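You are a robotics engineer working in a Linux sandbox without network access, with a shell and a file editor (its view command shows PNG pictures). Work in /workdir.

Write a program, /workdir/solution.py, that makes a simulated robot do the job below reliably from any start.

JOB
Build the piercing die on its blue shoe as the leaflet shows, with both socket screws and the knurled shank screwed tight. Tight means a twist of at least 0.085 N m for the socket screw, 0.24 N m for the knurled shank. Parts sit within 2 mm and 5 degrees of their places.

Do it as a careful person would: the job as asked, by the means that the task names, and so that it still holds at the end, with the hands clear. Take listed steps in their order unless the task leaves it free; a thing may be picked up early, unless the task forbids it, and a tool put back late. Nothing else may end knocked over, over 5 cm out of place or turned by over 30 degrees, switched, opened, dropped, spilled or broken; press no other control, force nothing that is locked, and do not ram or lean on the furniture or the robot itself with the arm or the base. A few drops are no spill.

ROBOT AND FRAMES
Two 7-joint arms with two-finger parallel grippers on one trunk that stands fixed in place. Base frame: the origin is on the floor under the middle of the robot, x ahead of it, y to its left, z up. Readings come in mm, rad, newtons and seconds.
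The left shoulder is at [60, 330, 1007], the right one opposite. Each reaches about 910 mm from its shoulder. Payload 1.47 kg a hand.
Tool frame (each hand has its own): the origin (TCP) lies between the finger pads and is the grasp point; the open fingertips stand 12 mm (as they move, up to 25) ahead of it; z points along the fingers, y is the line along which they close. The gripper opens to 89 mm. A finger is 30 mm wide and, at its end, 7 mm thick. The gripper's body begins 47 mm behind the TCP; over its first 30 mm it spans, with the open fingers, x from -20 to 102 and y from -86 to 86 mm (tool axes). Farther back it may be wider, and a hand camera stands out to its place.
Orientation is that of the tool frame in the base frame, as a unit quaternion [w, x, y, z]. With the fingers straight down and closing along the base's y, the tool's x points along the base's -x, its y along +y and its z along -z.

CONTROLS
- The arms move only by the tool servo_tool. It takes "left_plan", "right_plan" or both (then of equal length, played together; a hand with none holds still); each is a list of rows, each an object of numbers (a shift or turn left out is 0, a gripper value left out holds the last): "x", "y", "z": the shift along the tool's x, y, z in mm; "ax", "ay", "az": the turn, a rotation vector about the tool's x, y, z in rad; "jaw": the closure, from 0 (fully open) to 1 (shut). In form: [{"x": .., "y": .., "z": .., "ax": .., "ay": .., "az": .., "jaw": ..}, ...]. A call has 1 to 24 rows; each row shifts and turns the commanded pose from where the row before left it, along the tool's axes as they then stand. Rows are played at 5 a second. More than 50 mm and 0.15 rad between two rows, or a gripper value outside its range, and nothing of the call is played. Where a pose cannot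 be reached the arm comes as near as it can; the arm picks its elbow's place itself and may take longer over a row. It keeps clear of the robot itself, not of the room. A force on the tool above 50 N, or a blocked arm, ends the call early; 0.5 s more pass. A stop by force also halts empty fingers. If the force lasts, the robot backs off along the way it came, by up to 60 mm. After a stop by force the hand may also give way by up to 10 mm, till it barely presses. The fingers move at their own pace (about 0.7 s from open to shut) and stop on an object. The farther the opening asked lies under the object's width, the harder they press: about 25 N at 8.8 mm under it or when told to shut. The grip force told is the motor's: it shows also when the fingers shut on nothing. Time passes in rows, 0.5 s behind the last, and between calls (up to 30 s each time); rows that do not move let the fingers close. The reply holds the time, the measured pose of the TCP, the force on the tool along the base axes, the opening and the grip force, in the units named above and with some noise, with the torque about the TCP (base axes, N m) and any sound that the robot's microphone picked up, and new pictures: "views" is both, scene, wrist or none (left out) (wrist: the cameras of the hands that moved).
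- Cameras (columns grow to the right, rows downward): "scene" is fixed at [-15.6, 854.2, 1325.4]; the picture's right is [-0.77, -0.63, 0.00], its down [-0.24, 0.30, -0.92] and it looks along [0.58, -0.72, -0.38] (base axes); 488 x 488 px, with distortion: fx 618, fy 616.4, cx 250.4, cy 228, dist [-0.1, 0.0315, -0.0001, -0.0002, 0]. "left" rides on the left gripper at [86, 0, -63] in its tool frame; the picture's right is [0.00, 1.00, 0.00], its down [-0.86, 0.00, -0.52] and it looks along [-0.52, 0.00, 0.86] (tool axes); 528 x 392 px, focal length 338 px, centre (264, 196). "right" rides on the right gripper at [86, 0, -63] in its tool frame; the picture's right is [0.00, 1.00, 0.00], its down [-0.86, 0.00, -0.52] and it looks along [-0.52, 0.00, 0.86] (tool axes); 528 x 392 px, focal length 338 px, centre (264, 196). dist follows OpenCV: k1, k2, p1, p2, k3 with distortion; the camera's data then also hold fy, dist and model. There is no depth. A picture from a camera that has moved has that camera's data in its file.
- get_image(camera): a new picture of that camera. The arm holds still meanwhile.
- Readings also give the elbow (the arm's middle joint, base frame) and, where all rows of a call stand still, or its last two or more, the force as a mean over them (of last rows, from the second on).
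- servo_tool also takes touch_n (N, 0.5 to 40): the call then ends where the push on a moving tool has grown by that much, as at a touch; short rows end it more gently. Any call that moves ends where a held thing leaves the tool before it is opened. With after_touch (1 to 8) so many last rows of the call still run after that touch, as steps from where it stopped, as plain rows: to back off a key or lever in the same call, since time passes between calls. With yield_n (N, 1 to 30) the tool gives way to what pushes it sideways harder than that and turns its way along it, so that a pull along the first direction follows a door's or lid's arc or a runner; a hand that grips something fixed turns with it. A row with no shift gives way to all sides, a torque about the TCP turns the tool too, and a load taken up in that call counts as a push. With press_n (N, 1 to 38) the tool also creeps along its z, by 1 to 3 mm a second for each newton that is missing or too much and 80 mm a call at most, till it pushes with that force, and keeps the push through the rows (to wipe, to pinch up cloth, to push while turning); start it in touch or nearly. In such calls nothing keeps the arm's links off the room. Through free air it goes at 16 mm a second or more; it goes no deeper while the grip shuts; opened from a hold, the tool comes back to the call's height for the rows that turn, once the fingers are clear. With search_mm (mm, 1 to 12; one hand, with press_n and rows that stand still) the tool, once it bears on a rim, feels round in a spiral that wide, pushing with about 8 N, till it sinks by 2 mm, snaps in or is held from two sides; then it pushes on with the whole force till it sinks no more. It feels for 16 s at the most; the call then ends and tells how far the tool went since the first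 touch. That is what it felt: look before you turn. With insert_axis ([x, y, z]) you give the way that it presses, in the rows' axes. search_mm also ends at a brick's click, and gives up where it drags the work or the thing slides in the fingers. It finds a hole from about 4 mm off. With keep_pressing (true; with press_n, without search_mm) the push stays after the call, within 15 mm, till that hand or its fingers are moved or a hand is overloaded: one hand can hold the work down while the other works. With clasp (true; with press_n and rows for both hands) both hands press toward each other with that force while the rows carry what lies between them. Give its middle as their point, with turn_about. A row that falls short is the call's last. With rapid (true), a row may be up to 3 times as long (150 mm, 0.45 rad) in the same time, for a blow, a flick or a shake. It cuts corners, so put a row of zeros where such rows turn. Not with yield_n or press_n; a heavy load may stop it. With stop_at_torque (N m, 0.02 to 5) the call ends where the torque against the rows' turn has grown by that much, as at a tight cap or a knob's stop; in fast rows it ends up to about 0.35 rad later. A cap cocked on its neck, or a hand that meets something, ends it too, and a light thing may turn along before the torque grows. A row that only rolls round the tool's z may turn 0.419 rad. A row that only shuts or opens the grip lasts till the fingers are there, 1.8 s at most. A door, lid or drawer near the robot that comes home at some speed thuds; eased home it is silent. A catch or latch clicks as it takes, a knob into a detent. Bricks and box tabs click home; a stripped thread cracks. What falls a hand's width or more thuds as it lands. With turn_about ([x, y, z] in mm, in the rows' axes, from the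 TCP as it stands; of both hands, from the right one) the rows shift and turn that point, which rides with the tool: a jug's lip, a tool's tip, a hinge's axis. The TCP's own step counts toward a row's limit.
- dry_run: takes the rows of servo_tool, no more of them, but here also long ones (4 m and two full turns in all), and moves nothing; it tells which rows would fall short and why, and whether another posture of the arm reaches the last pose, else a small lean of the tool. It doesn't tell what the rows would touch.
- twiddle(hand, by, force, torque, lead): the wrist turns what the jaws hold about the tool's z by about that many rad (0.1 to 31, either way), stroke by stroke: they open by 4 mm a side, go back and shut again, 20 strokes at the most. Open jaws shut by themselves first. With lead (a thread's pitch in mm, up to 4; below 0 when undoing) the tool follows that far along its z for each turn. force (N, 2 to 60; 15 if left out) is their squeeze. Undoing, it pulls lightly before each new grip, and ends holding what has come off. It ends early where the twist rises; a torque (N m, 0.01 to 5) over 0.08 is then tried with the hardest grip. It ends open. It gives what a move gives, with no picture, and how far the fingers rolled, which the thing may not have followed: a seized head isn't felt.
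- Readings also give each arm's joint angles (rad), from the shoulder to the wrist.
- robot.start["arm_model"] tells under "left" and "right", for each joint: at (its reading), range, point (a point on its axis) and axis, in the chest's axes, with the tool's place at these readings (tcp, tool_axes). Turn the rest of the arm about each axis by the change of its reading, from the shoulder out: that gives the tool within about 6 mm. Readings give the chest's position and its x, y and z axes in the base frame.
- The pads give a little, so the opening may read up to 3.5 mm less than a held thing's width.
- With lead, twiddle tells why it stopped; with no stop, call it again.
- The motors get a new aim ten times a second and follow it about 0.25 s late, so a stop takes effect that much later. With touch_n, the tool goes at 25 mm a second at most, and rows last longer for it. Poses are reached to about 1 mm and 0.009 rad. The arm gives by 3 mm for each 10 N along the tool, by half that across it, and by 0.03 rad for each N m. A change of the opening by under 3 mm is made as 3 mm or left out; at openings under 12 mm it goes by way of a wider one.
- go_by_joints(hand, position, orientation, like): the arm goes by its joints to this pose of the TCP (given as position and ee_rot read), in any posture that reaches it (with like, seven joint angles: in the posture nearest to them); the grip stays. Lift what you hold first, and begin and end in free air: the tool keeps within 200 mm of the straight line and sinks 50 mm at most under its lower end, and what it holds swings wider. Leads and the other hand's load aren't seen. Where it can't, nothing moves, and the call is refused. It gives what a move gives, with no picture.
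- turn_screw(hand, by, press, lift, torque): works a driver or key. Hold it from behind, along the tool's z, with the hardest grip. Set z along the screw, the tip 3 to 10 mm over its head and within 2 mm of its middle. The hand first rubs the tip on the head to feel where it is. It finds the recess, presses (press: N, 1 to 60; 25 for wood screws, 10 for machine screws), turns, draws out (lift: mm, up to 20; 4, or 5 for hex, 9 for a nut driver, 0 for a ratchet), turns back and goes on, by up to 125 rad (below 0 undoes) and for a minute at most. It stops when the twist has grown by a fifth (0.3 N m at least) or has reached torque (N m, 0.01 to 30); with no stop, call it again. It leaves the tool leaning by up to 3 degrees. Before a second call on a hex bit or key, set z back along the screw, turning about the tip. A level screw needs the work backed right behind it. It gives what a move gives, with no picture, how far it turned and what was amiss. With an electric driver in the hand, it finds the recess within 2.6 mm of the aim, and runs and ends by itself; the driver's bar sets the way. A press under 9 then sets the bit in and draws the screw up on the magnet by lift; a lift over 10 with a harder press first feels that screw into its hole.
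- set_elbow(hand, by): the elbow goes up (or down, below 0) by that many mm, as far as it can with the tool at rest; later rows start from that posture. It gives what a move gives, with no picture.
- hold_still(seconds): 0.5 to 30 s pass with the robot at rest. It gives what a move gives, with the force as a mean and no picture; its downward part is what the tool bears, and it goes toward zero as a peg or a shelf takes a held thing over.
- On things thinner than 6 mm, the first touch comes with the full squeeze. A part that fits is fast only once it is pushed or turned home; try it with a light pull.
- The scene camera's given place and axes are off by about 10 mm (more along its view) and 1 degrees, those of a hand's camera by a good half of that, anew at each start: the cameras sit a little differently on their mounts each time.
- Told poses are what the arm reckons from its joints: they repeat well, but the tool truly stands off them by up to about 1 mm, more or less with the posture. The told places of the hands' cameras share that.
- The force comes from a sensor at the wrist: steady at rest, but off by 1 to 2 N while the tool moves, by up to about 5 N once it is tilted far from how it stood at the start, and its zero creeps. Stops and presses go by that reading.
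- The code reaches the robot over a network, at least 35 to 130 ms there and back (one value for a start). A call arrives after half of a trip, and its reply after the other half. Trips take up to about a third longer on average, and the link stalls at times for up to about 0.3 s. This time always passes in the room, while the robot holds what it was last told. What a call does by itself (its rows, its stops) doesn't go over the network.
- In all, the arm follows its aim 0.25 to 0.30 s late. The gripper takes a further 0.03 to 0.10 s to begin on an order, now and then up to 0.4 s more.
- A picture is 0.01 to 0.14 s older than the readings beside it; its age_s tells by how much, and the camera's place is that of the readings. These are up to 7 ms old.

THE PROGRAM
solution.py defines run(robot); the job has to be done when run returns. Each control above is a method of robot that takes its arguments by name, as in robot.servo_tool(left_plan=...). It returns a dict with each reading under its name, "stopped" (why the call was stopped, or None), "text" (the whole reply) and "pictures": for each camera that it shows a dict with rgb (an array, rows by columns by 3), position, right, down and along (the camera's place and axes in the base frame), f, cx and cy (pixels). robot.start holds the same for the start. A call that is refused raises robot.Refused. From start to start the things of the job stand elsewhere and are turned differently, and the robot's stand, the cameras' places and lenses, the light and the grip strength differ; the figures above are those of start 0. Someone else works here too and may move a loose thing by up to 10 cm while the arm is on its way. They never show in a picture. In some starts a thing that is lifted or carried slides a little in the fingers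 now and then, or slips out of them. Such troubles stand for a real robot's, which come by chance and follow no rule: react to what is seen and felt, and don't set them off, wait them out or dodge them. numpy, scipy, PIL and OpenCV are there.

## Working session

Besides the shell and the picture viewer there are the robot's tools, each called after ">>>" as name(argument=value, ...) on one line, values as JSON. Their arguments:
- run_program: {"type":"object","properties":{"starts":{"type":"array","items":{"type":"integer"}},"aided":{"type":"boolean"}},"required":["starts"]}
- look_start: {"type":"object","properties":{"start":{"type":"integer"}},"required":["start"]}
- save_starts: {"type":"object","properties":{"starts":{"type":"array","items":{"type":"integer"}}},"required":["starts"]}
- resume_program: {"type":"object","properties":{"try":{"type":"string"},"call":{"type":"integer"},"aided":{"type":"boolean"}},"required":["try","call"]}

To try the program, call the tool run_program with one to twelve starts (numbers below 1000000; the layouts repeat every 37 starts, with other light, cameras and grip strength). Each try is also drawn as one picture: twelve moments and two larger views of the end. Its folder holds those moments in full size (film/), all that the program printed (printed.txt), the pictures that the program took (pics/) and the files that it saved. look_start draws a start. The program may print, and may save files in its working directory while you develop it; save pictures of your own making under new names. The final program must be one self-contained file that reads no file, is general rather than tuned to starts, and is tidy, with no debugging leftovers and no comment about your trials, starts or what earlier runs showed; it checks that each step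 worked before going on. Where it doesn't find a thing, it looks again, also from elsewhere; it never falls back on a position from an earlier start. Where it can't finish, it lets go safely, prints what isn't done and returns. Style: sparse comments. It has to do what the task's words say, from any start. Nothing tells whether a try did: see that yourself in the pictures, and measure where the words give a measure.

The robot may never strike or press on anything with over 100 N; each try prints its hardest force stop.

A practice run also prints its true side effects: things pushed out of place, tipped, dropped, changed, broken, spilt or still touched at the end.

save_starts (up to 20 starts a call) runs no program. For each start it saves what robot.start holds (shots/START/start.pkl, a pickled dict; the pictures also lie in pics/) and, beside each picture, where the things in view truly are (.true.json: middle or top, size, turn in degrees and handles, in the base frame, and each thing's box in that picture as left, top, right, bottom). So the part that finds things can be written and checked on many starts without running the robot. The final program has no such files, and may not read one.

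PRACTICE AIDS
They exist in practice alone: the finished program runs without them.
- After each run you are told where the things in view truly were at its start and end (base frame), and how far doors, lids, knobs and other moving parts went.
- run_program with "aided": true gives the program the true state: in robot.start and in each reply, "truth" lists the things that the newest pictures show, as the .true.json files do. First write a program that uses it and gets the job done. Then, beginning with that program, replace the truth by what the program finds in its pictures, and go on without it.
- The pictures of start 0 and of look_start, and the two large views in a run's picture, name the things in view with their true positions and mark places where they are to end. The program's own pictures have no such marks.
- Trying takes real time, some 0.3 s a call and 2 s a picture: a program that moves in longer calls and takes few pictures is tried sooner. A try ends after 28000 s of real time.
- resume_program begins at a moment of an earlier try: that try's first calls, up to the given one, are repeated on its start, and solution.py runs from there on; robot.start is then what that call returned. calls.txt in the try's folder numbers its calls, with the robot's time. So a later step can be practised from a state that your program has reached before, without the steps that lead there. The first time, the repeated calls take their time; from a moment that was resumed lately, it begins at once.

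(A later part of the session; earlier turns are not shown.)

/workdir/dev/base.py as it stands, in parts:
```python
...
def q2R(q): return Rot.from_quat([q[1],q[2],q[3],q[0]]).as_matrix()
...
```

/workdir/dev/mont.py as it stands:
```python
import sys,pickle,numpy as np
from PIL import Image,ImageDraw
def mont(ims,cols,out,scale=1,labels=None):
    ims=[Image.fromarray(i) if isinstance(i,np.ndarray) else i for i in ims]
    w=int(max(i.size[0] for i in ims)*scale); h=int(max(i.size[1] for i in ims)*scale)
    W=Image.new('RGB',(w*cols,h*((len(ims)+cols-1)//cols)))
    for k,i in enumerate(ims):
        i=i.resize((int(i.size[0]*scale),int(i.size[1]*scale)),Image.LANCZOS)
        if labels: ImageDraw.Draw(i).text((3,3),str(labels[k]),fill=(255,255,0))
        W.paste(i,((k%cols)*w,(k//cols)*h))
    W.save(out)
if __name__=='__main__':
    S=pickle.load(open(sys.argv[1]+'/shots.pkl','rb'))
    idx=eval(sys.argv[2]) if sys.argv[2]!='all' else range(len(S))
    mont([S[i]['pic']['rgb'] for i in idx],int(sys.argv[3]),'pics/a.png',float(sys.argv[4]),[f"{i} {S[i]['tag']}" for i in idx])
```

```bash
cd /workdir; python3 - <<'E'
import pickle,glob,collections
allt=collections.defaultdict(dict)
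for f in sorted(glob.glob('runs/00[3-6]_*/shots.pkl')):
    for s in pickle.load(open(f,'rb')):
        for src in ('last','reply'):
            for t in s.get(src,{}).get('truth',[]) or []:
                allt[t['name']][(f.split('/')[1],tuple(t['centre']))]=t
for n,d in allt.items():
    ts=list(d.values())
    print(n,len(ts),{k:v for k,v in ts[0].items() if k not in('box','name')})
for n in ('die shoe','hex key','pin block','screw block'):
    print(n,[(k[0][-7:],k[1],t['yaw']) for k,t in allt.get(n,{}).items()][:14])
import sys; sys.path.insert(0,'dev')
from mont import mont
ims=[]
for s in (1,2,5,7,9,11):
    S=pickle.load(open(f'runs/006_start{s}/shots.pkl','rb'))
    ims+=[x['pic']['rgb'] for x in S if x['tag']=='survey']
print([(x['tag'],x['hand']) for x in S])
mont(ims,4,'pics/a.png',0.9)
E
```

```text
die block 15 {'centre': [599.0, 185.0, 747.0], 'size': [116.0, 48.0, 15.0], 'yaw': -87.0, 'tilt': 0, 'foot_top_z': [740.0, 755.0]}
stripper bridge 15 {'centre': [587.0, -290.0, 746.0], 'size': [116.0, 48.0, 12.0], 'yaw': -79.0, 'tilt': 0, 'foot_top_z': [740.0, 752.0]}
punch plate 15 {'centre': [878.0, 71.0, 758.0], 'size': [210.0, 46.0, 10.0], 'yaw': -90.0, 'tilt': 0, 'foot_top_z': [753.0, 763.0]}
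backing plate 15 {'centre': [829.0, -161.0, 757.0], 'size': [210.0, 46.0, 8.0], 'yaw': -83.0, 'tilt': 0, 'foot_top_z': [753.0, 761.0]}
guide pillar 30 {'centre': [751.0, 244.0, 796.0], 'size': [18.0, 18.0, 100.0], 'yaw': -82.0, 'tilt': 0, 'foot_top_z': [746.0, 846.0]}
die spring 30 {'centre': [524.0, -46.0, 765.0], 'size': [26.0, 26.0, 50.0], 'yaw': -101.0, 'tilt': 0, 'foot_top_z': [740.0, 790.0]}
steel dowel 30 {'centre': [691.0, 241.0, 768.0], 'size': [8.0, 8.0, 45.0], 'yaw': -82.0, 'tilt': 0, 'foot_top_z': [746.0, 791.0]}
die bush 30 {'centre': [693.0, 96.0, 747.0], 'size': [16.0, 16.0, 15.0], 'yaw': -115.0, 'tilt': 0, 'foot_top_z': [740.0, 755.0]}
piercing punch 30 {'centre': [689.0, -233.0, 765.0], 'size': [14.0, 14.0, 38.0], 'yaw': -91.0, 'tilt': 0, 'foot_top_z': [746.0, 784.0]}
socket screw 32 {'centre': [688.0, -323.0, 765.0], 'size': [10.0, 10.0, 38.0], 'yaw': -91.0, 'tilt': 0, 'foot_top_z': [746.0, 784.0]}
knurled shank 7 {'centre': [703.0, 152.0, 780.0], 'size': [33.0, 33.0, 64.0], 'yaw': -82.0, 'tilt': 0, 'foot_top_z': [747.0, 812.0]}
hex key 2 {'centre': [726.0, -278.0, 802.0], 'size': [58.0, 16.0, 112.0], 'yaw': -92.0, 'tilt': 0, 'foot_top_z': [746.0, 858.0]}
die shoe 3 {'centre': [710.0, -50.0, 751.0], 'size': [230.0, 100.0, 22.0], 'yaw': -90.0, 'tilt': 0, 'foot_top_z': [740.0, 762.0]}
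die shoe [('_start2', (710.0, -50.0, 751.0), -90.0), ('_start5', (710.0, -50.0, 751.0), -90.0), ('_start8', (710.0, -50.0, 751.0), -90.0)]
hex key [('_start2', (726.0, -278.0, 802.0), -92.0), ('_start5', (724.0, -288.0, 802.0), -93.0)]
pin block []
screw block []
[('survey', 'right'), ('survey', 'left'), ('far', 'right'), ('far', 'left'), ('cal', 'right'), ('cal', 'left'), ('cal', 'left'), ('cal', 'left'), ('cal', 'left'), ('cal', 'right'), ('cal', 'left'), ('cal', 'right'), ('cal', 'right'), ('cal', 'right')]
```

View /workdir/pics/a.png

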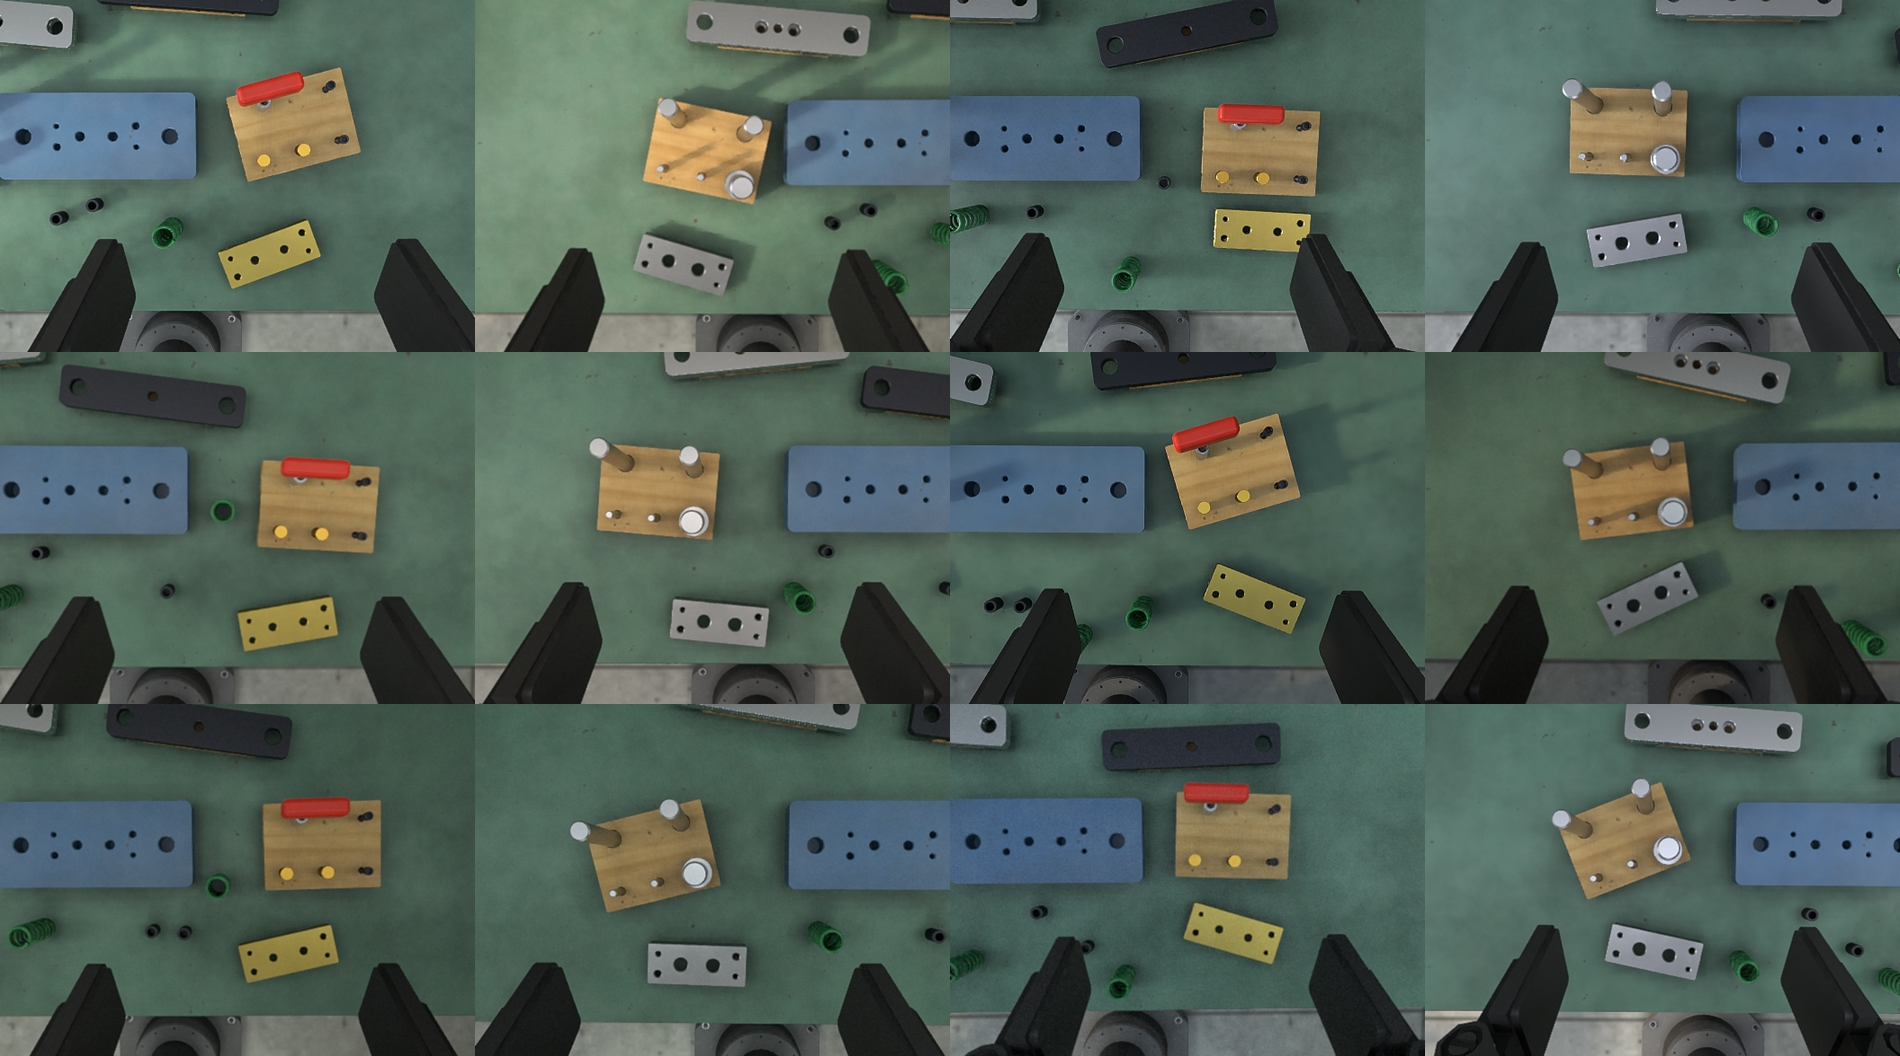

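```bash
cd /workdir; cat > dev/t2.py <<'E'
import pickle,numpy as np
from base import *
np.set_printoptions(precision=4,suppress=True,linewidth=150)
for s in (0,1,2,5,9):
    d=pickle.load(open(f'../shots/{s}/start.pkl','rb'))
    for h in('left','right'):
        p=d['pictures'][h]; Rt=np.array(d['arm_model'][h]['tool_axes']).T
        Rc=np.stack([p['right'],p['down'],p['along']],1)
        print(s,h,Rt.T@(p['position']-d[h+'_position']),(Rt.T@Rc).T.ravel())
S=pickle.load(open('../runs/006_start1/shots.pkl','rb'))
for x in S:
    h=x['hand'];p=x['pic'];Rt=q2R(x['last'][h+'_ee_rot']);Rc=np.stack([p['right'],p['down'],p['along']],1)
    print(h,Rt.T@(p['position']-x['last'][h+'_position']),(Rt.T@Rc).T.ravel(),p['age_s'])
E
cd dev; python3 t2.py; cd ..; python3 - <<'E'
import pickle,sys; sys.path.insert(0,'dev')
from mont import mont
S=pickle.load(open('runs/005_start0/shots.pkl','rb'))
mont([S[7]['pic']['rgb'][240:,:],S[14]['pic']['rgb'][220:,:]],1,'pics/a.png',3.4)
E
```

```text
0 left [ 85.9936   0.2367 -63.0086] [ 0.0001  1.     -0.0005 -0.8565 -0.0002 -0.5164 -0.5164  0.0005  0.8565]
0 right [ 85.8869   0.9386 -64.017 ] [-0.      1.     -0.0005 -0.8562 -0.0002 -0.5166 -0.5166  0.0005  0.8562]
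1 left [ 85.9351  -0.2527 -63.3194] [ 0.0002  1.     -0.0008 -0.8557 -0.0002 -0.5174 -0.5174  0.0006  0.8557]
1 right [ 85.5942  -1.3342 -64.207 ] [-0.      1.     -0.0013 -0.8558 -0.0005 -0.5172 -0.5172  0.0011  0.8558]
2 left [ 86.2873  -0.0046 -63.3173] [-0.0001  1.      0.0011 -0.8558  0.0005 -0.5173 -0.5173 -0.0009  0.8558]
2 right [ 85.9475  -1.7183 -64.1388] [-0.0002  1.      0.0009 -0.8558  0.0004 -0.5173 -0.5173 -0.0009  0.8558]
5 left [ 86.2557   0.0006 -63.3604] [-0.0002  1.      0.0004 -0.8556 -0.0001 -0.5178 -0.5178 -0.0005  0.8556]
5 right [ 85.7242   0.8333 -64.0044] [-0.0002  1.      0.0005 -0.8556  0.     -0.5175 -0.5175 -0.0006  0.8556]
9 left [ 86.1319   0.2465 -63.457 ] [ 0.0015  1.     -0.0001 -0.8562  0.0013 -0.5166 -0.5166  0.0009  0.8562]
9 right [ 86.5548   0.8969 -63.7615] [ 0.0018  1.     -0.0003 -0.8561  0.0014 -0.5167 -0.5167  0.0012  0.8561]
right [ 87.1853   1.5    -63.6096] [-0.0012  1.      0.0015 -0.8557 -0.0003 -0.5175 -0.5175 -0.0018  0.8557] 0.027
left [ 86.1792   0.4    -63.4693] [-0.001   1.      0.0014 -0.8561 -0.0001 -0.5169 -0.5169 -0.0018  0.8561] 0.042
right [ 86.9634   1.2765 -63.721 ] [-0.0014  1.     -0.0005 -0.8562 -0.0015 -0.5166 -0.5166 -0.0003  0.8562] 0.048
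left [ 86.3719   0.0738 -63.5051] [ 0.0002  1.      0.0018 -0.8557  0.0011 -0.5175 -0.5175 -0.0014  0.8557] 0.029
right [ 87.3717   1.4035 -63.2745] [-0.0021  1.      0.0016 -0.8556 -0.0011 -0.5177 -0.5177 -0.0025  0.8556] 0.043
left [ 86.5471   0.028  -63.3145] [-0.0007  1.0001  0.0006 -0.8555 -0.0003 -0.5179 -0.5179 -0.0008  0.8554] 0.025
left [ 86.3446   0.3706 -62.7899] [-0.0017  1.      0.0004 -0.8552 -0.0012 -0.5184 -0.5184 -0.0012  0.8552] 0.047
left [ 86.0132  -0.1036 -63.4815] [ 0.0004  1.0001  0.0002 -0.8561  0.0005 -0.5169 -0.5169  0.0001  0.8561] 0.018
left [ 86.3366   0.0096 -63.3985] [-0.0025  1.     -0.0005 -0.8562 -0.0024 -0.5167 -0.5167 -0.0008  0.8561] 0.043
right [ 87.0006   1.5719 -63.7975] [-0.0011  1.0001  0.0018 -0.8556 -0.0001 -0.5176 -0.5176 -0.0021  0.8556] 0.038
left [ 86.4492   0.4    -63.0154] [-0.0005  1.      0.0003 -0.8558 -0.0003 -0.5173 -0.5173 -0.0005  0.8558] 0.02
right [ 86.1173   0.8305 -64.3088] [ 0.0005  1.      0.0002 -0.8565  0.0007 -0.5161 -0.5161  0.0001  0.8566] 0.027
right [ 87.2504   0.9764 -63.8751] [-0.0011  1.     -0.0002 -0.8562 -0.001  -0.5167 -0.5167 -0.0004  0.8563] 0.018
right [ 87.1337   1.3721 -63.5407] [-0.0024  1.     -0.0001 -0.8565 -0.0021 -0.5162 -0.5161 -0.0012  0.8565] 0.042
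```

View /workdir/pics/a.png

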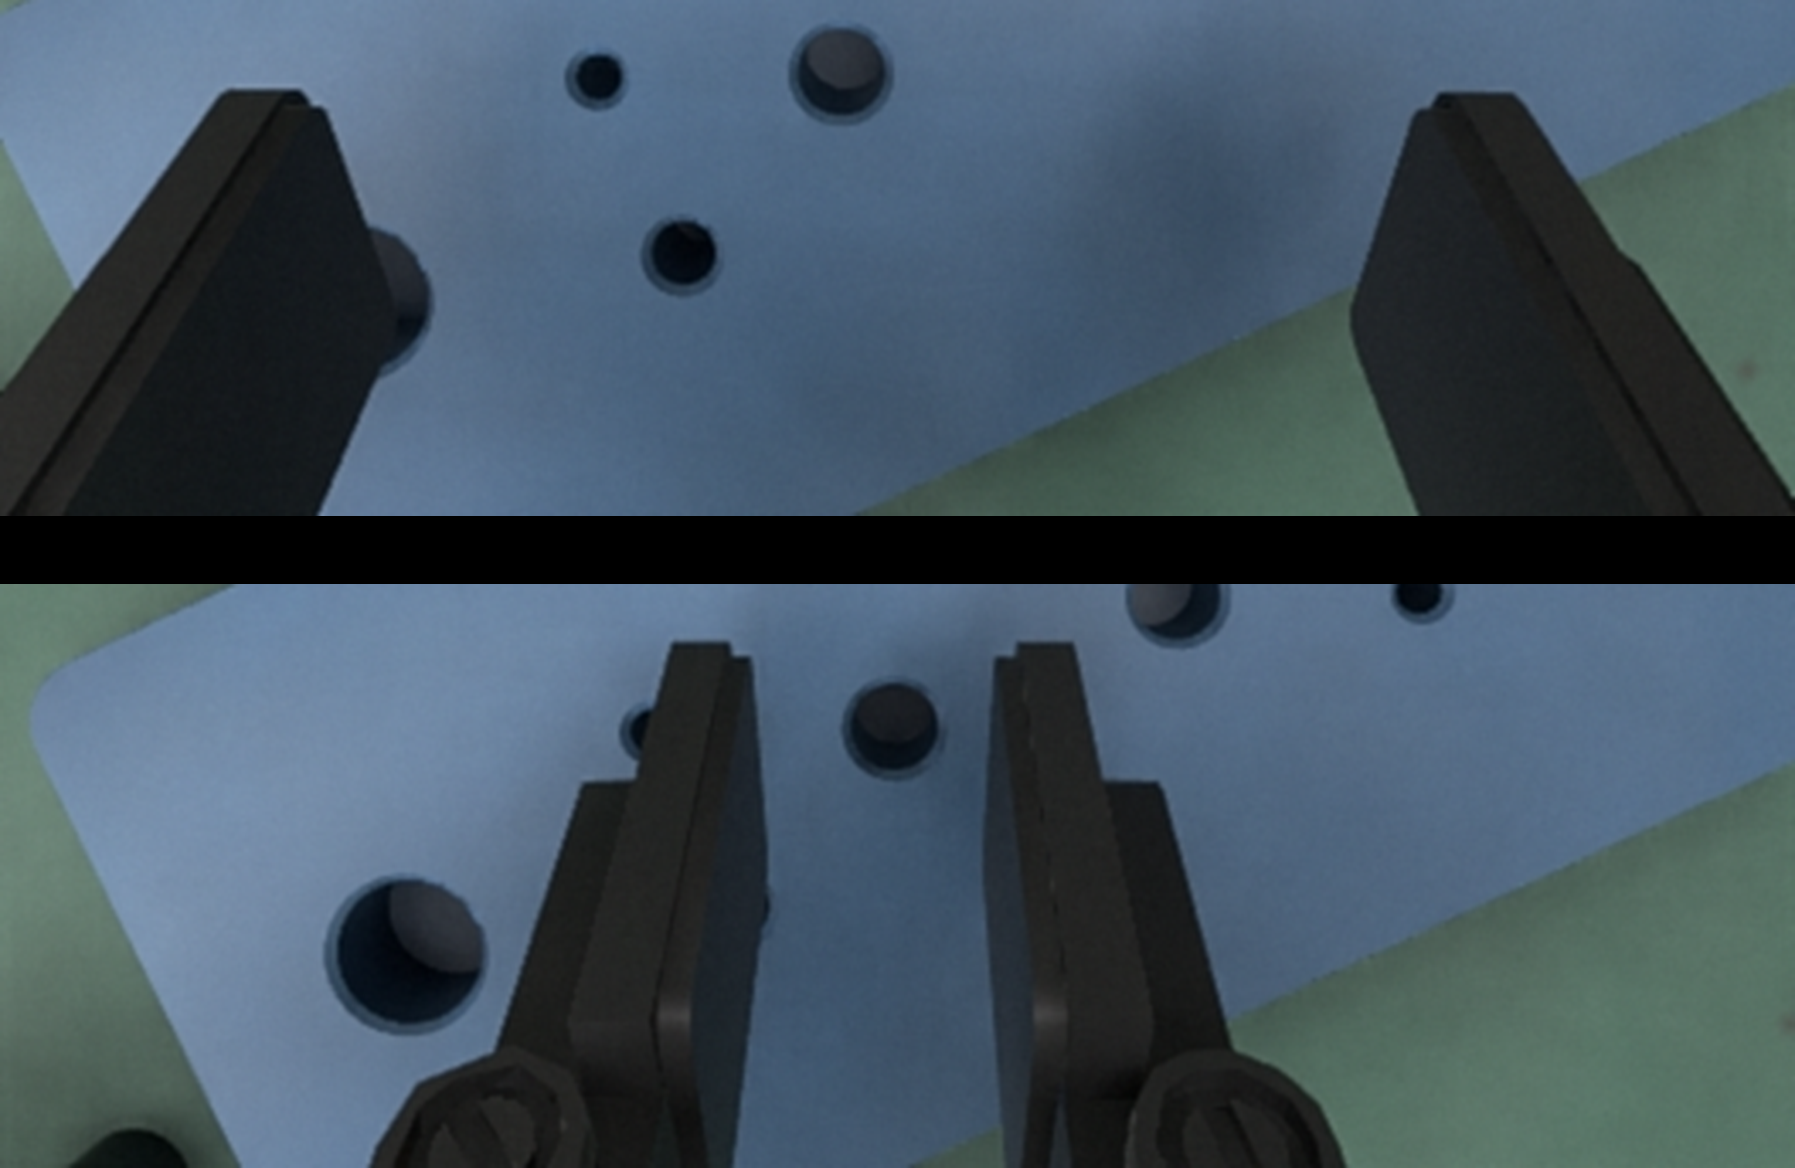

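```bash
cd /workdir; cat > dev/v0.py <<'E'
import math, numpy as np, cv2
from scipy.spatial.transform import Rotation
from scipy.ndimage import map_coordinates
def rot(v): return Rotation.from_rotvec(v).as_matrix()
def rz(a): return rot([0,0,a])
MOUNT_P=np.array([86.2,0,-63.3])
MOUNT_R=np.array([[0,1,0],[-0.8558,0,-0.5173],[-0.5173,0,0.8558]]).T
MOUNT_R=Rotation.from_matrix(MOUNT_R).as_matrix()
class View:
    def __init__(s,pic,width,toolp=None):
        s.rgb=pic['rgb']; s.f=pic['f']; s.c=np.array([pic['cx'],pic['cy']])
        Rc=Rotation.from_matrix(np.stack([pic['right'],pic['down'],pic['along']],1)).as_matrix()
        s.Rt=Rc@MOUNT_R.T
        s.pt=np.array(pic['position'])-s.Rt@MOUNT_P if toolp is None else np.array(toolp)
        s.width=width
        s.img=cv2.GaussianBlur(s.rgb.astype('f4'),(0,0),0.6)
        s.set(np.zeros(6))
    def set(s,cal):
        s.cal=cal
        s.mR=MOUNT_R@rot(cal[3:6]); s.mp=MOUNT_P+cal[:3]
        s.R=s.Rt@s.mR; s.p=s.pt+s.Rt@s.mp
    def project(s,P):
        d=(P-s.p)@s.R
        return d[...,:2]/d[...,2:]*s.f+s.c-0.5
    def tool(s,P): return P@s.Rt.T+s.pt
    def back(s,uv,z):
        uv=np.asarray(uv,float)
        d=np.concatenate([(uv+0.5-s.c)/s.f,np.ones(uv.shape[:-1]+(1,))],-1)@s.R.T
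        return s.p+d*((z-s.p[2])/d[...,2:])
    def fingers(s,grow=5):
        m=np.zeros(s.rgb.shape[:2],'u1'); w=s.width/2; tip=25-13*(s.width/89)**2.6
        for sg in(-1,1):
            for x,y0,y1,z0,z1 in((15.5,0,7.5,-40,tip),(12,0,14,-40,tip-17),(15,2,30,-45,tip-45)):
                P=np.array([[a*x,sg*(w+b),c] for a in(-1,1) for b in(y0,y1) for c in(z0,z1)])
                cv2.fillConvexPoly(m,cv2.convexHull(np.round(s.project(s.tool(P))).astype('i4')),1)
        return cv2.dilate(m,np.ones((2*grow+1,)*2,'u1'))>0
    def flat(s,z,x0,x1,y0,y1,res):
        X,Y=np.meshgrid(np.arange(x1,x0,-res),np.arange(y1,y0,-res),indexing='ij')
        uv=s.project(np.stack([X,Y,np.full_like(X,z,dtype=float)],-1)).astype('f4')
        return cv2.remap(s.rgb,uv[...,0],uv[...,1],cv2.INTER_CUBIC)
def circle(x,y,z,r,step=1.5):
    a=np.linspace(0,2*np.pi,max(16,int(2*np.pi*r/step)),endpoint=False)
    return np.stack([x+r*np.cos(a),y+r*np.sin(a),z+0*a],1),np.stack([-np.sin(a),np.cos(a),0*a],1)
def line(a,b,step=4):
    a,b=np.array(a,float),np.array(b,float);L=np.linalg.norm(b-a);t=np.linspace(0,1,max(3,int(L/step)))[:,None]
    return a+(b-a)*t,np.tile((b-a)/L,(len(t),1))
def rect(l,w,z,cut=8,step=4):
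    a,b=l/2,w/2
    return join([line([-a+cut,-b,z],[a-cut,-b,z],step),line([a,-b+cut,z],[a,b-cut,z],step),line([a-cut,b,z],[-a+cut,b,z],step),line([-a,b-cut,z],[-a,-b+cut,z],step)])
def join(cs): return np.concatenate([c[0] for c in cs]),np.concatenate([c[1] for c in cs])
def edges(v,uv,n,reach,mask=None):
    t=np.arange(-reach-1,reach+1.01,0.5)
    tan=n[:,::-1]*[1,-1]
    q=(uv[:,None]+n[:,None]*t[None,:,None])
    prof=sum(cv2.remap(v.img,*(np.moveaxis((q+k*tan[:,None]).astype('f4'),-1,0)),cv2.INTER_LINEAR) for k in(-0.7,0,0.7))/3
    g=np.linalg.norm(prof[:,2:]-prof[:,:-2],axis=2); t=t[1:-1]
    pk=(g[:,1:-1]>=g[:,:-2])&(g[:,1:-1]>=g[:,2:])
    k=np.argmax(g[:,1:-1]*pk*np.exp(-0.5*(t[1:-1]/reach)**2),1)+1
    i=np.arange(len(uv)); a,b,c=g[i,k-1],g[i,k],g[i,k+1]
    off=t[k]+0.25*(a-c)/np.minimum(a-2*b+c,-1e-6)
    H,W=v.img.shape[:2]
    ok=(uv[:,0]>reach+2)&(uv[:,0]<W-reach-3)&(uv[:,1]>reach+2)&(uv[:,1]<H-reach-3)
    if mask is not None:
        u=np.clip(np.round(uv).astype(int),0,[W-1,H-1]); ok&=~mask[u[:,1],u[:,0]]
    return off,b*pk[i,k-1],ok
def fit(model,x,sigma,reaches,masks=None):
    """model(x) -> list of (view,points,tangents)"""
    x=np.array(x,float); x0=x.copy(); sigma=np.array(sigma,float)
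    def pix(x):
        out=[]
        for v,P,T,cal in model(x):
            if cal is not None: v.set(cal)
            out.append((v,v.project(P),v.project(P+0.1*T)))
        return out
    for reach in reaches:
        N=[];Q=[];Wt=[];OK=[]
        for k,(v,uv,uv2) in enumerate(pix(x)):
            t=uv2-uv; t/=np.linalg.norm(t,axis=1,keepdims=True)+1e-9; n=t[:,::-1]*[1,-1]
            off,g,ok=edges(v,uv,n,reach,masks[k] if masks else None)
            N.append(n);Q.append(uv+n*off[:,None]);Wt.append(ok*np.clip((g-2)/6,0,1));OK.append(ok)
        N,Q,Wt,OK=map(np.concatenate,(N,Q,Wt,OK))
        res=lambda x:((np.concatenate([p[1] for p in pix(x)])-Q)*N).sum(1)
        r=res(x); J=np.stack([(res(x+np.eye(len(x))[i]*sigma[i]*1e-3)-r)/1e-3 for i in range(len(x))],1)
        d=np.zeros(len(x)); z=(x-x0)/sigma
        for sc in (reach*0.6,reach*0.35,reach*0.25,reach*0.25):
            w=Wt/(1+((r+J@d)/sc)**2)**2
            A=J.T@(J*w[:,None])+np.eye(len(x))
            d=-np.linalg.solve(A,J.T@(w*r)+z)
        x=x+d*sigma
    r=res(x)
    return x,r,Wt,OK,np.sqrt(np.diag(np.linalg.inv(A)))*sigma
E
cat > dev/t3.py <<'E'
import pickle,sys,numpy as np
from v0 import *
from mont import mont
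np.set_printoptions(precision=3,suppress=True,linewidth=170)
def shoe(g):
    cs=[rect(230,100,0,10,5)]
    for s in(-1,1):
        cs+=[circle(s*g[0],0,-1,g[5]),circle(s*g[1],0,-1,g[6]),circle(s*g[2],s*g[3],-1,g[7]),circle(s*g[2],-s*g[3],-1,g[8])]
    return join(cs)
def rough(v):
    f=v.img; m=((f[...,2]>1.3*f[...,0]+5)&(f[...,2]>1.12*f[...,1])).astype('u1')
    return m
def run(s,h,usetool,free=False):
    S=[x for x in pickle.load(open(f'../runs/006_start{s}/shots.pkl','rb')) if x['hand']==h]
    V=[View(x['pic'],88.8,x['last'][h+'_position'] if usetool else None) for x in S]
    V=[v for v,x in zip(V,S) if x['tag']=='cal' and abs(v.pt[1])<100]
    M=[v.fingers(22) for v in V]
    G=np.array([85,20,47,12,0,9.3,5.2,4.2,2.8])
    def model(x,outline=False):
        P,T=shoe(G) if not outline else rect(230,100,0,10,5)
        if len(x)>10:
            P=[]; g=x[10:]
            P=np.concatenate([rect(230,100,0,10,5)[0]]+[ (circle(0,0,-1,r0)[0]*[r/r0,r/r0,1]+[a,b,0]) for s in(-1,1) for a,b,r,r0 in((s*g[0],0,g[5],G[5]),(s*g[1],0,g[6],G[6]),(s*g[2],s*g[3],g[7],G[7]),(s*g[2],-s*g[3],g[8],G[8]))])
        R=rz(x[3]); return [(v,P@R.T+x[:3],T@R.T,x[4:10]) for v in V]
    x0=np.array([710,-50,762,-np.pi/2,0,0,0,0,0,0]); sg=[20,20,20,.1,6,6,6,.02,.02,.02]
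    x,r,w,ok,sd=fit(lambda x:model(x,True),x0,sg,(25,16,10,6,4),M)
    M=[v.fingers(5) for v in V]
    if free: x,r,w,ok,sd=fit(model,np.r_[x,G],sg+[3]*9,(6,4,3,2,2,2),M)
    else: x,r,w,ok,sd=fit(model,x,sg,(3,2,2),M)
    good=(w>0.5)&(abs(r)<1)
    print(s,h[0],int(usetool),x[:3],round(np.degrees(x[3]),2),x[4:7],np.degrees(x[7:10]),'rms %.3f good %.2f'%(np.sqrt((r[good]**2).mean()),good.sum()/ok.sum()),x[10:] if free else '')
    return V,x
if __name__=='__main__':
    for s in (0,1,2,3):
        for h in('left','right'):
            for u in(0,1): V,x=run(s,h,u,True)
E
cd dev; time python3 t3.py
```

```text
0 l 0 [710.189 -49.955 761.668] -89.97 [-6.159  2.316  5.486] [-0.459  0.078 -0.138] rms 0.328 good 0.96 [84.88  18.683 45.88  11.961  0.     9.183  5.75   4.133  2.935]
0 l 1 [710.201 -49.63  761.852] -89.87 [-5.816  1.831  5.43 ] [-0.538  0.06  -0.241] rms 0.326 good 0.95 [84.834 18.673 45.862 11.957  0.     9.187  5.75   4.13   2.937]
0 r 0 [710.62  -48.886 762.452] -90.01 [-2.585 -0.96   2.214] [-0.086 -0.488 -0.058] rms 0.333 good 0.95 [84.822 18.791 45.922 11.981  0.     9.297  5.705  4.181  2.999]
0 r 1 [709.807 -49.629 761.308] -90.08 [-2.878 -1.368  2.693] [-0.08  -0.453  0.017] rms 0.332 good 0.95 [84.821 18.777 45.927 11.979  0.     9.296  5.698  4.175  2.989]
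1 l 0 [708.85  -48.349 762.443] -89.49 [ 6.734 -1.345 -5.149] [-0.224 -0.444 -0.545] rms 0.360 good 0.96 [84.858 18.93  46.    11.981  0.     9.075  5.614  4.06   2.86 ]
1 l 1 [709.11  -48.372 761.906] -89.63 [ 6.078 -1.239 -4.974] [-0.016 -0.496 -0.397] rms 0.332 good 0.97 [84.874 18.926 45.978 11.975  0.     9.086  5.594  4.045  2.853]
1 r 0 [709.966 -50.142 762.912] -89.78 [-2.483 -6.41  -0.218] [-0.287 -0.087 -0.072] rms 0.320 good 0.96 [84.904 18.999 45.971 11.987  0.     9.163  5.457  4.084  2.876]
1 r 1 [709.481 -48.95  761.75 ] -89.69 [-2.727 -6.983  0.092] [-0.178  0.035 -0.158] rms 0.324 good 0.95 [84.901 19.003 45.985 11.991  0.     9.154  5.443  4.08   2.87 ]
2 l 0 [710.085 -50.066 762.09 ] -89.94 [ 1.026 -3.169 -1.882] [ 0.044 -0.642 -0.051] rms 0.270 good 0.98 [85.017 19.004 46.017 12.008  0.     9.078  5.431  4.02   2.846]
2 l 1 [710.022 -49.867 762.187] -90.28 [ 1.185 -3.087 -1.804] [ 0.045 -0.657  0.287] rms 0.249 good 0.98 [85.012 19.001 46.002 12.006  0.     9.079  5.426  4.02   2.844]
2 r 0 [709.028 -51.775 761.764] -90.16 [-0.753  5.391 -6.618] [ 0.276 -0.561  0.068] rms 0.274 good 0.98 [84.994 19.028 46.01  12.002  0.     9.104  5.439  4.086  2.871]
2 r 1 [709.088 -50.227 761.044] -89.97 [-0.187  5.471 -6.448] [ 0.158 -0.538 -0.12 ] rms 0.263 good 0.98 [85.002 19.028 46.004 12.001  0.     9.108  5.428  4.073  2.865]
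3 l 0 [710.325 -49.634 761.73 ] -89.56 [-3.066 -9.785  4.548] [-0.206  0.25  -0.133] rms 0.323 good 0.96 [84.83  19.157 45.832 11.888  0.     9.289  6.399  4.303  3.021]
3 l 1 [710.343 -49.807 761.508] -89.86 [ -3.024 -10.01    4.807] [-0.129  0.314  0.181] rms 0.317 good 0.95 [84.841 19.153 45.848 11.875  0.     9.294  6.406  4.284  3.026]
3 r 0 [710.42  -47.356 762.195] -89.93 [ 5.884 -2.07  -7.448] [-0.393  0.095 -0.422] rms 0.322 good 0.96 [84.774 19.099 45.808 11.906  0.     9.378  6.322  4.304  3.079]
3 r 1 [710.146 -49.166 760.815] -90.02 [ 5.328 -1.945 -7.385] [-0.301  0.129 -0.323] rms 0.356 good 0.95 [84.795 18.562 45.872 11.934  0.     9.378  5.907  4.272  3.044]
real	0m5.067s
user	0m4.662s
sys	0m0.225s
```

```bash
cd /workdir; cat > dev/t4.py <<'E'
import pickle,sys,numpy as np
from v0 import *
from mont import mont
np.set_printoptions(precision=3,suppress=True,linewidth=170)
def shoe():
    cs=[rect(230,100,0,10,5)]
    for s in(-1,1):
        cs+=[circle(s*85,0,-1,9.12),circle(s*19,0,-1,5.45),circle(s*46,s*12,-1,4.08),circle(s*46,-s*12,-1,2.87)]
    return join(cs)
def fing(g,w):
    cs=[]
    for s in(-1,1):
        cs+=[line([15,s*(w+g[0]),g[1]-17],[15,s*(w+g[0]),g[1]-2],1),line([15,s*(w+3),g[1]],[15,s*(w+6),g[1]],0.5),
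             line([11,s*(w+g[4]),g[2]],[-10,s*(w+g[4]),g[2]],1.5),line([-g[3],s*(w+g[4]),g[2]-4],[-g[3],s*(w+g[4]),g[2]-17],1)]
    return join(cs)
def fingn(g,w):
    cs=[]
    def ln(a,b,n):
        a,b=np.array(a,float),np.array(b,float);t=np.linspace(0,1,n)[:,None]; return a+(b-a)*t,np.tile((b-a)/np.linalg.norm(b-a),(n,1))
    for s in(-1,1):
        cs+=[ln([15,s*(w+g[0]),g[1]-17],[15,s*(w+g[0]),g[1]-2],15),ln([15,s*(w+3),g[1]],[15,s*(w+6),g[1]],6),
             ln([11,s*(w+g[4]),g[2]],[-10,s*(w+g[4]),g[2]],15),ln([-g[3],s*(w+g[4]),g[2]-4],[-g[3],s*(w+g[4]),g[2]-15],10)]
    return join(cs)
def run(s,h,G=None):
    S=[x for x in pickle.load(open(f'../runs/006_start{s}/shots.pkl','rb')) if x['hand']==h]
    V=[View(x['pic'],88.8,x['last'][h+'_position']) for x in S]
    V=[v for v,x in zip(V,S) if x['tag']=='cal' and abs(v.pt[1])<100]
    w=S[0]['last'][h+'_width']/2
    M=[v.fingers(22) for v in V]
    def model(x,outline=False):
        P,T=shoe() if not outline else rect(230,100,0,10,5)
        R=rz(x[3]); return [(v,P@R.T+x[:3],T@R.T,x[4:10]) for v in V]
    x0=np.array([710,-50,762,-np.pi/2,0,0,0,0,0,0]); sg=[20,20,20,.1,6,6,6,.02,.02,.02]
    x,r,wt,ok,sd=fit(lambda x:model(x,True),x0,sg,(25,16,10,6,4),M)
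    M=[v.fingers(5) for v in V]
    x,r,wt,ok,sd=fit(model,x,sg,(3,2,2),M)
    if G is None:
        def fm(g):
            P,T=fingn(g,w); return [(v,v.tool(P),T@v.Rt.T,None) for v in V]
        g,r,wt,ok,sd=fit(fm,[7,12,11,14,0],[2]*5,(8,5,3,2))
        print(s,h[0],g,np.median(abs(r)))
        return g
    P,T=fingn(G,w)
    def both(x): return model(x)+[(v,v.tool(P),T@v.Rt.T,x[4:10]) for v in V]
    y,r,wt,ok,sd=fit(both,x,sg,(6,4,3,2,2),M+[None]*len(V))
    n=len(P)*len(V)
    print(s,h[0],y[:3],round(np.degrees(y[3]),2),'dcal',y[4:7]-x[4:7],np.degrees(y[7:]-x[7:]),'med',np.median(abs(r[:-n][ok[:-n]])).round(3),np.median(abs(r[-n:])).round(3))
    return V,y
if __name__=='__main__':
    st=(0,1,2,3,4,5,6,7,8,9,11,21)
    g=np.array([run(s,h) for s in st for h in('left','right')])
    print(np.median(g,0),g.std(0))
    cal={}
    for s in st:
        for h in('left','right'):
            V,y=run(s,h,np.median(g,0)); cal[s,h]=y
    pickle.dump(cal,open('cal.pkl','wb'))
E
cd dev; time python3 t4.py | tail -34
```

```text
7 r [ 7.529  9.943 11.395 15.881  0.483] 0.2521753603265598
8 l [ 7.545 10.763  9.298 12.086 -0.599] 0.4914348755735788
8 r [ 7.711 11.309 10.731 13.674 -0.451] 0.10653838467667513
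9 l [ 7.651 10.615  9.871 13.144 -0.584] 0.13591216504208328
9 r [ 7.369 10.267  9.873 13.626 -0.402] 0.13977279389588873
11 l [ 7.749  9.682 14.312 19.619  2.182] 0.268602976798482
11 r [ 7.863 10.555 13.624 18.163  1.729] 0.23460879759621517
21 l [ 8.146 11.342 10.901 13.984  0.24 ] 0.20636641876474854
21 r [ 8.144 10.054 10.219 14.645 -0.068] 0.30786556614482796
[ 7.708 10.689 11.147 14.282  0.062] [0.301 0.749 1.872 2.699 1.111]
0 l [710.174 -49.761 761.507] -89.88 dcal [-0.29   0.226  0.15 ] [ 0.047 -0.04   0.004] med 0.218 0.301
0 r [709.878 -49.696 761.574] -90.03 dcal [ 0.328  0.062 -0.171] [-0.046  0.002 -0.03 ] med 0.181 0.176
1 l [709.145 -48.618 760.949] -89.61 dcal [0.284 0.576 1.108] [-0.167 -0.089  0.002] med 0.285 0.221
1 r [709.592 -49.138 761.731] -89.78 dcal [0.745 0.488 0.364] [-0.197 -0.081  0.071] med 0.217 0.199
2 l [709.929 -49.928 761.755] -90.2 dcal [-0.897  0.057  0.105] [ 0.178  0.006 -0.065] med 0.197 0.138
2 r [709.241 -50.262 760.768] -89.96 dcal [ 0.63  -0.211  0.673] [-0.184  0.065  0.011] med 0.168 0.271
3 l [710.195 -49.744 761.535] -89.99 dcal [-0.275 -0.023 -0.285] [0.1   0.018 0.131] med 0.21 0.171
3 r [710.213 -48.973 761.021] -89.87 dcal [ 0.007 -0.462 -0.273] [ 0.042  0.104 -0.095] med 0.229 0.116
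4 l [710.317 -48.975 762.1  ] -89.93 dcal [-1.517  1.448 -0.907] [ 0.411 -0.35  -0.208] med 0.309 0.27
4 r [709.855 -49.666 761.012] -89.9 dcal [ 0.324 -0.303  1.4  ] [-0.236  0.08   0.256] med 0.246 0.092
5 l [709.943 -50.476 761.547] -89.87 dcal [-0.504 -0.791  1.294] [0.043 0.262 0.526] med 0.262 0.172
5 r [709.41  -50.603 760.467] -90.06 dcal [ 0.036 -0.208  0.972] [-0.105  0.044  0.053] med 0.22 0.246
6 l [709.811 -49.321 760.031] -89.61 dcal [-0.026  0.132  0.349] [-0.03  -0.023  0.083] med 0.265 0.174
6 r [711.145 -49.199 761.235] -89.84 dcal [-1.41  -1.542 -1.903] [0.556 0.356 0.077] med 0.402 0.218
7 l [710.189 -49.227 761.416] -89.9 dcal [-0.347 -0.503  0.64 ] [0.026 0.153 0.095] med 0.291 0.237
7 r [709.651 -50.114 761.487] -90.18 dcal [ 0.362 -0.061  0.553] [-0.112  0.023 -0.086] med 0.216 0.142
8 l [709.559 -50.882 761.223] -90.21 dcal [-0.251  0.392  0.454] [ 0.001 -0.072 -0.08 ] med 0.193 0.26
8 r [709.657 -49.05  761.163] -89.81 dcal [-0.003  0.018 -0.486] [ 0.06  -0.005 -0.093] med 0.162 0.166
9 l [709.459 -49.817 760.879] -89.88 dcal [0.095 0.085 0.255] [-0.048 -0.012  0.02 ] med 0.162 0.302
9 r [709.853 -49.38  761.641] -89.95 dcal [ 0.605 -0.168  0.57 ] [-0.158  0.067 -0.004] med 0.222 0.198
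11 l [709.697 -48.902 761.256] -89.86 dcal [0.731 0.644 1.213] [-0.276 -0.143  0.089] med 0.27 0.132
11 r [710.018 -48.684 761.561] -89.84 dcal [0.046 0.355 0.439] [-0.049 -0.079 -0.007] med 0.209 0.124
21 l [710.384 -49.778 761.622] -89.97 dcal [ 0.065  1.297 -0.441] [ 0.023 -0.358  0.051] med 0.282 0.3
21 r [709.304 -50.072 761.189] -90.26 dcal [-0.054 -0.526  1.413] [-0.111  0.092 -0.021] med 0.275 0.162
real	0m8.738s
user	0m8.306s
sys	0m0.499s
```

```bash
cd /workdir/dev; cat > t5.py <<'E'
from t4 import *
from PIL import Image
G=[7.7,10.7,11.15,14.3,0.06]
ims=[]
for s,h in((4,'left'),(6,'right'),(11,'left'),(1,'left')):
    V,y=run(s,h,G); v=V[1]; v.set(y[4:]); k=3
    im=cv2.resize(np.clip(v.rgb*1.5,0,255).astype('u1'),None,fx=k,fy=k,interpolation=cv2.INTER_CUBIC)
    P,T=shoe(); Q=np.r_[P@rz(y[3]).T+y[:3],v.tool(fingn(G,44.37)[0])]
    for u in v.project(Q): cv2.circle(im,tuple(np.round((u+.5)*k-.5).astype(int)),1,(255,255,0),-1)
    ims.append(im[760:1100])
mont(ims,1,'../pics/a.png')
E
python3 t5.py
```

```text
4 l [710.316 -48.971 762.097] -89.92 dcal [-1.541  1.439 -0.917] [ 0.417 -0.348 -0.214] med 0.305 0.245
6 r [711.14  -49.199 761.238] -89.84 dcal [-1.423 -1.541 -1.903] [0.559 0.355 0.076] med 0.4 0.218
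11 l [709.695 -48.911 761.237] -89.86 dcal [0.719 0.646 1.235] [-0.275 -0.141  0.09 ] med 0.273 0.133
1 l [709.146 -48.622 760.933] -89.62 dcal [0.272 0.587 1.12 ] [-0.165 -0.091  0.008] med 0.284 0.22
```

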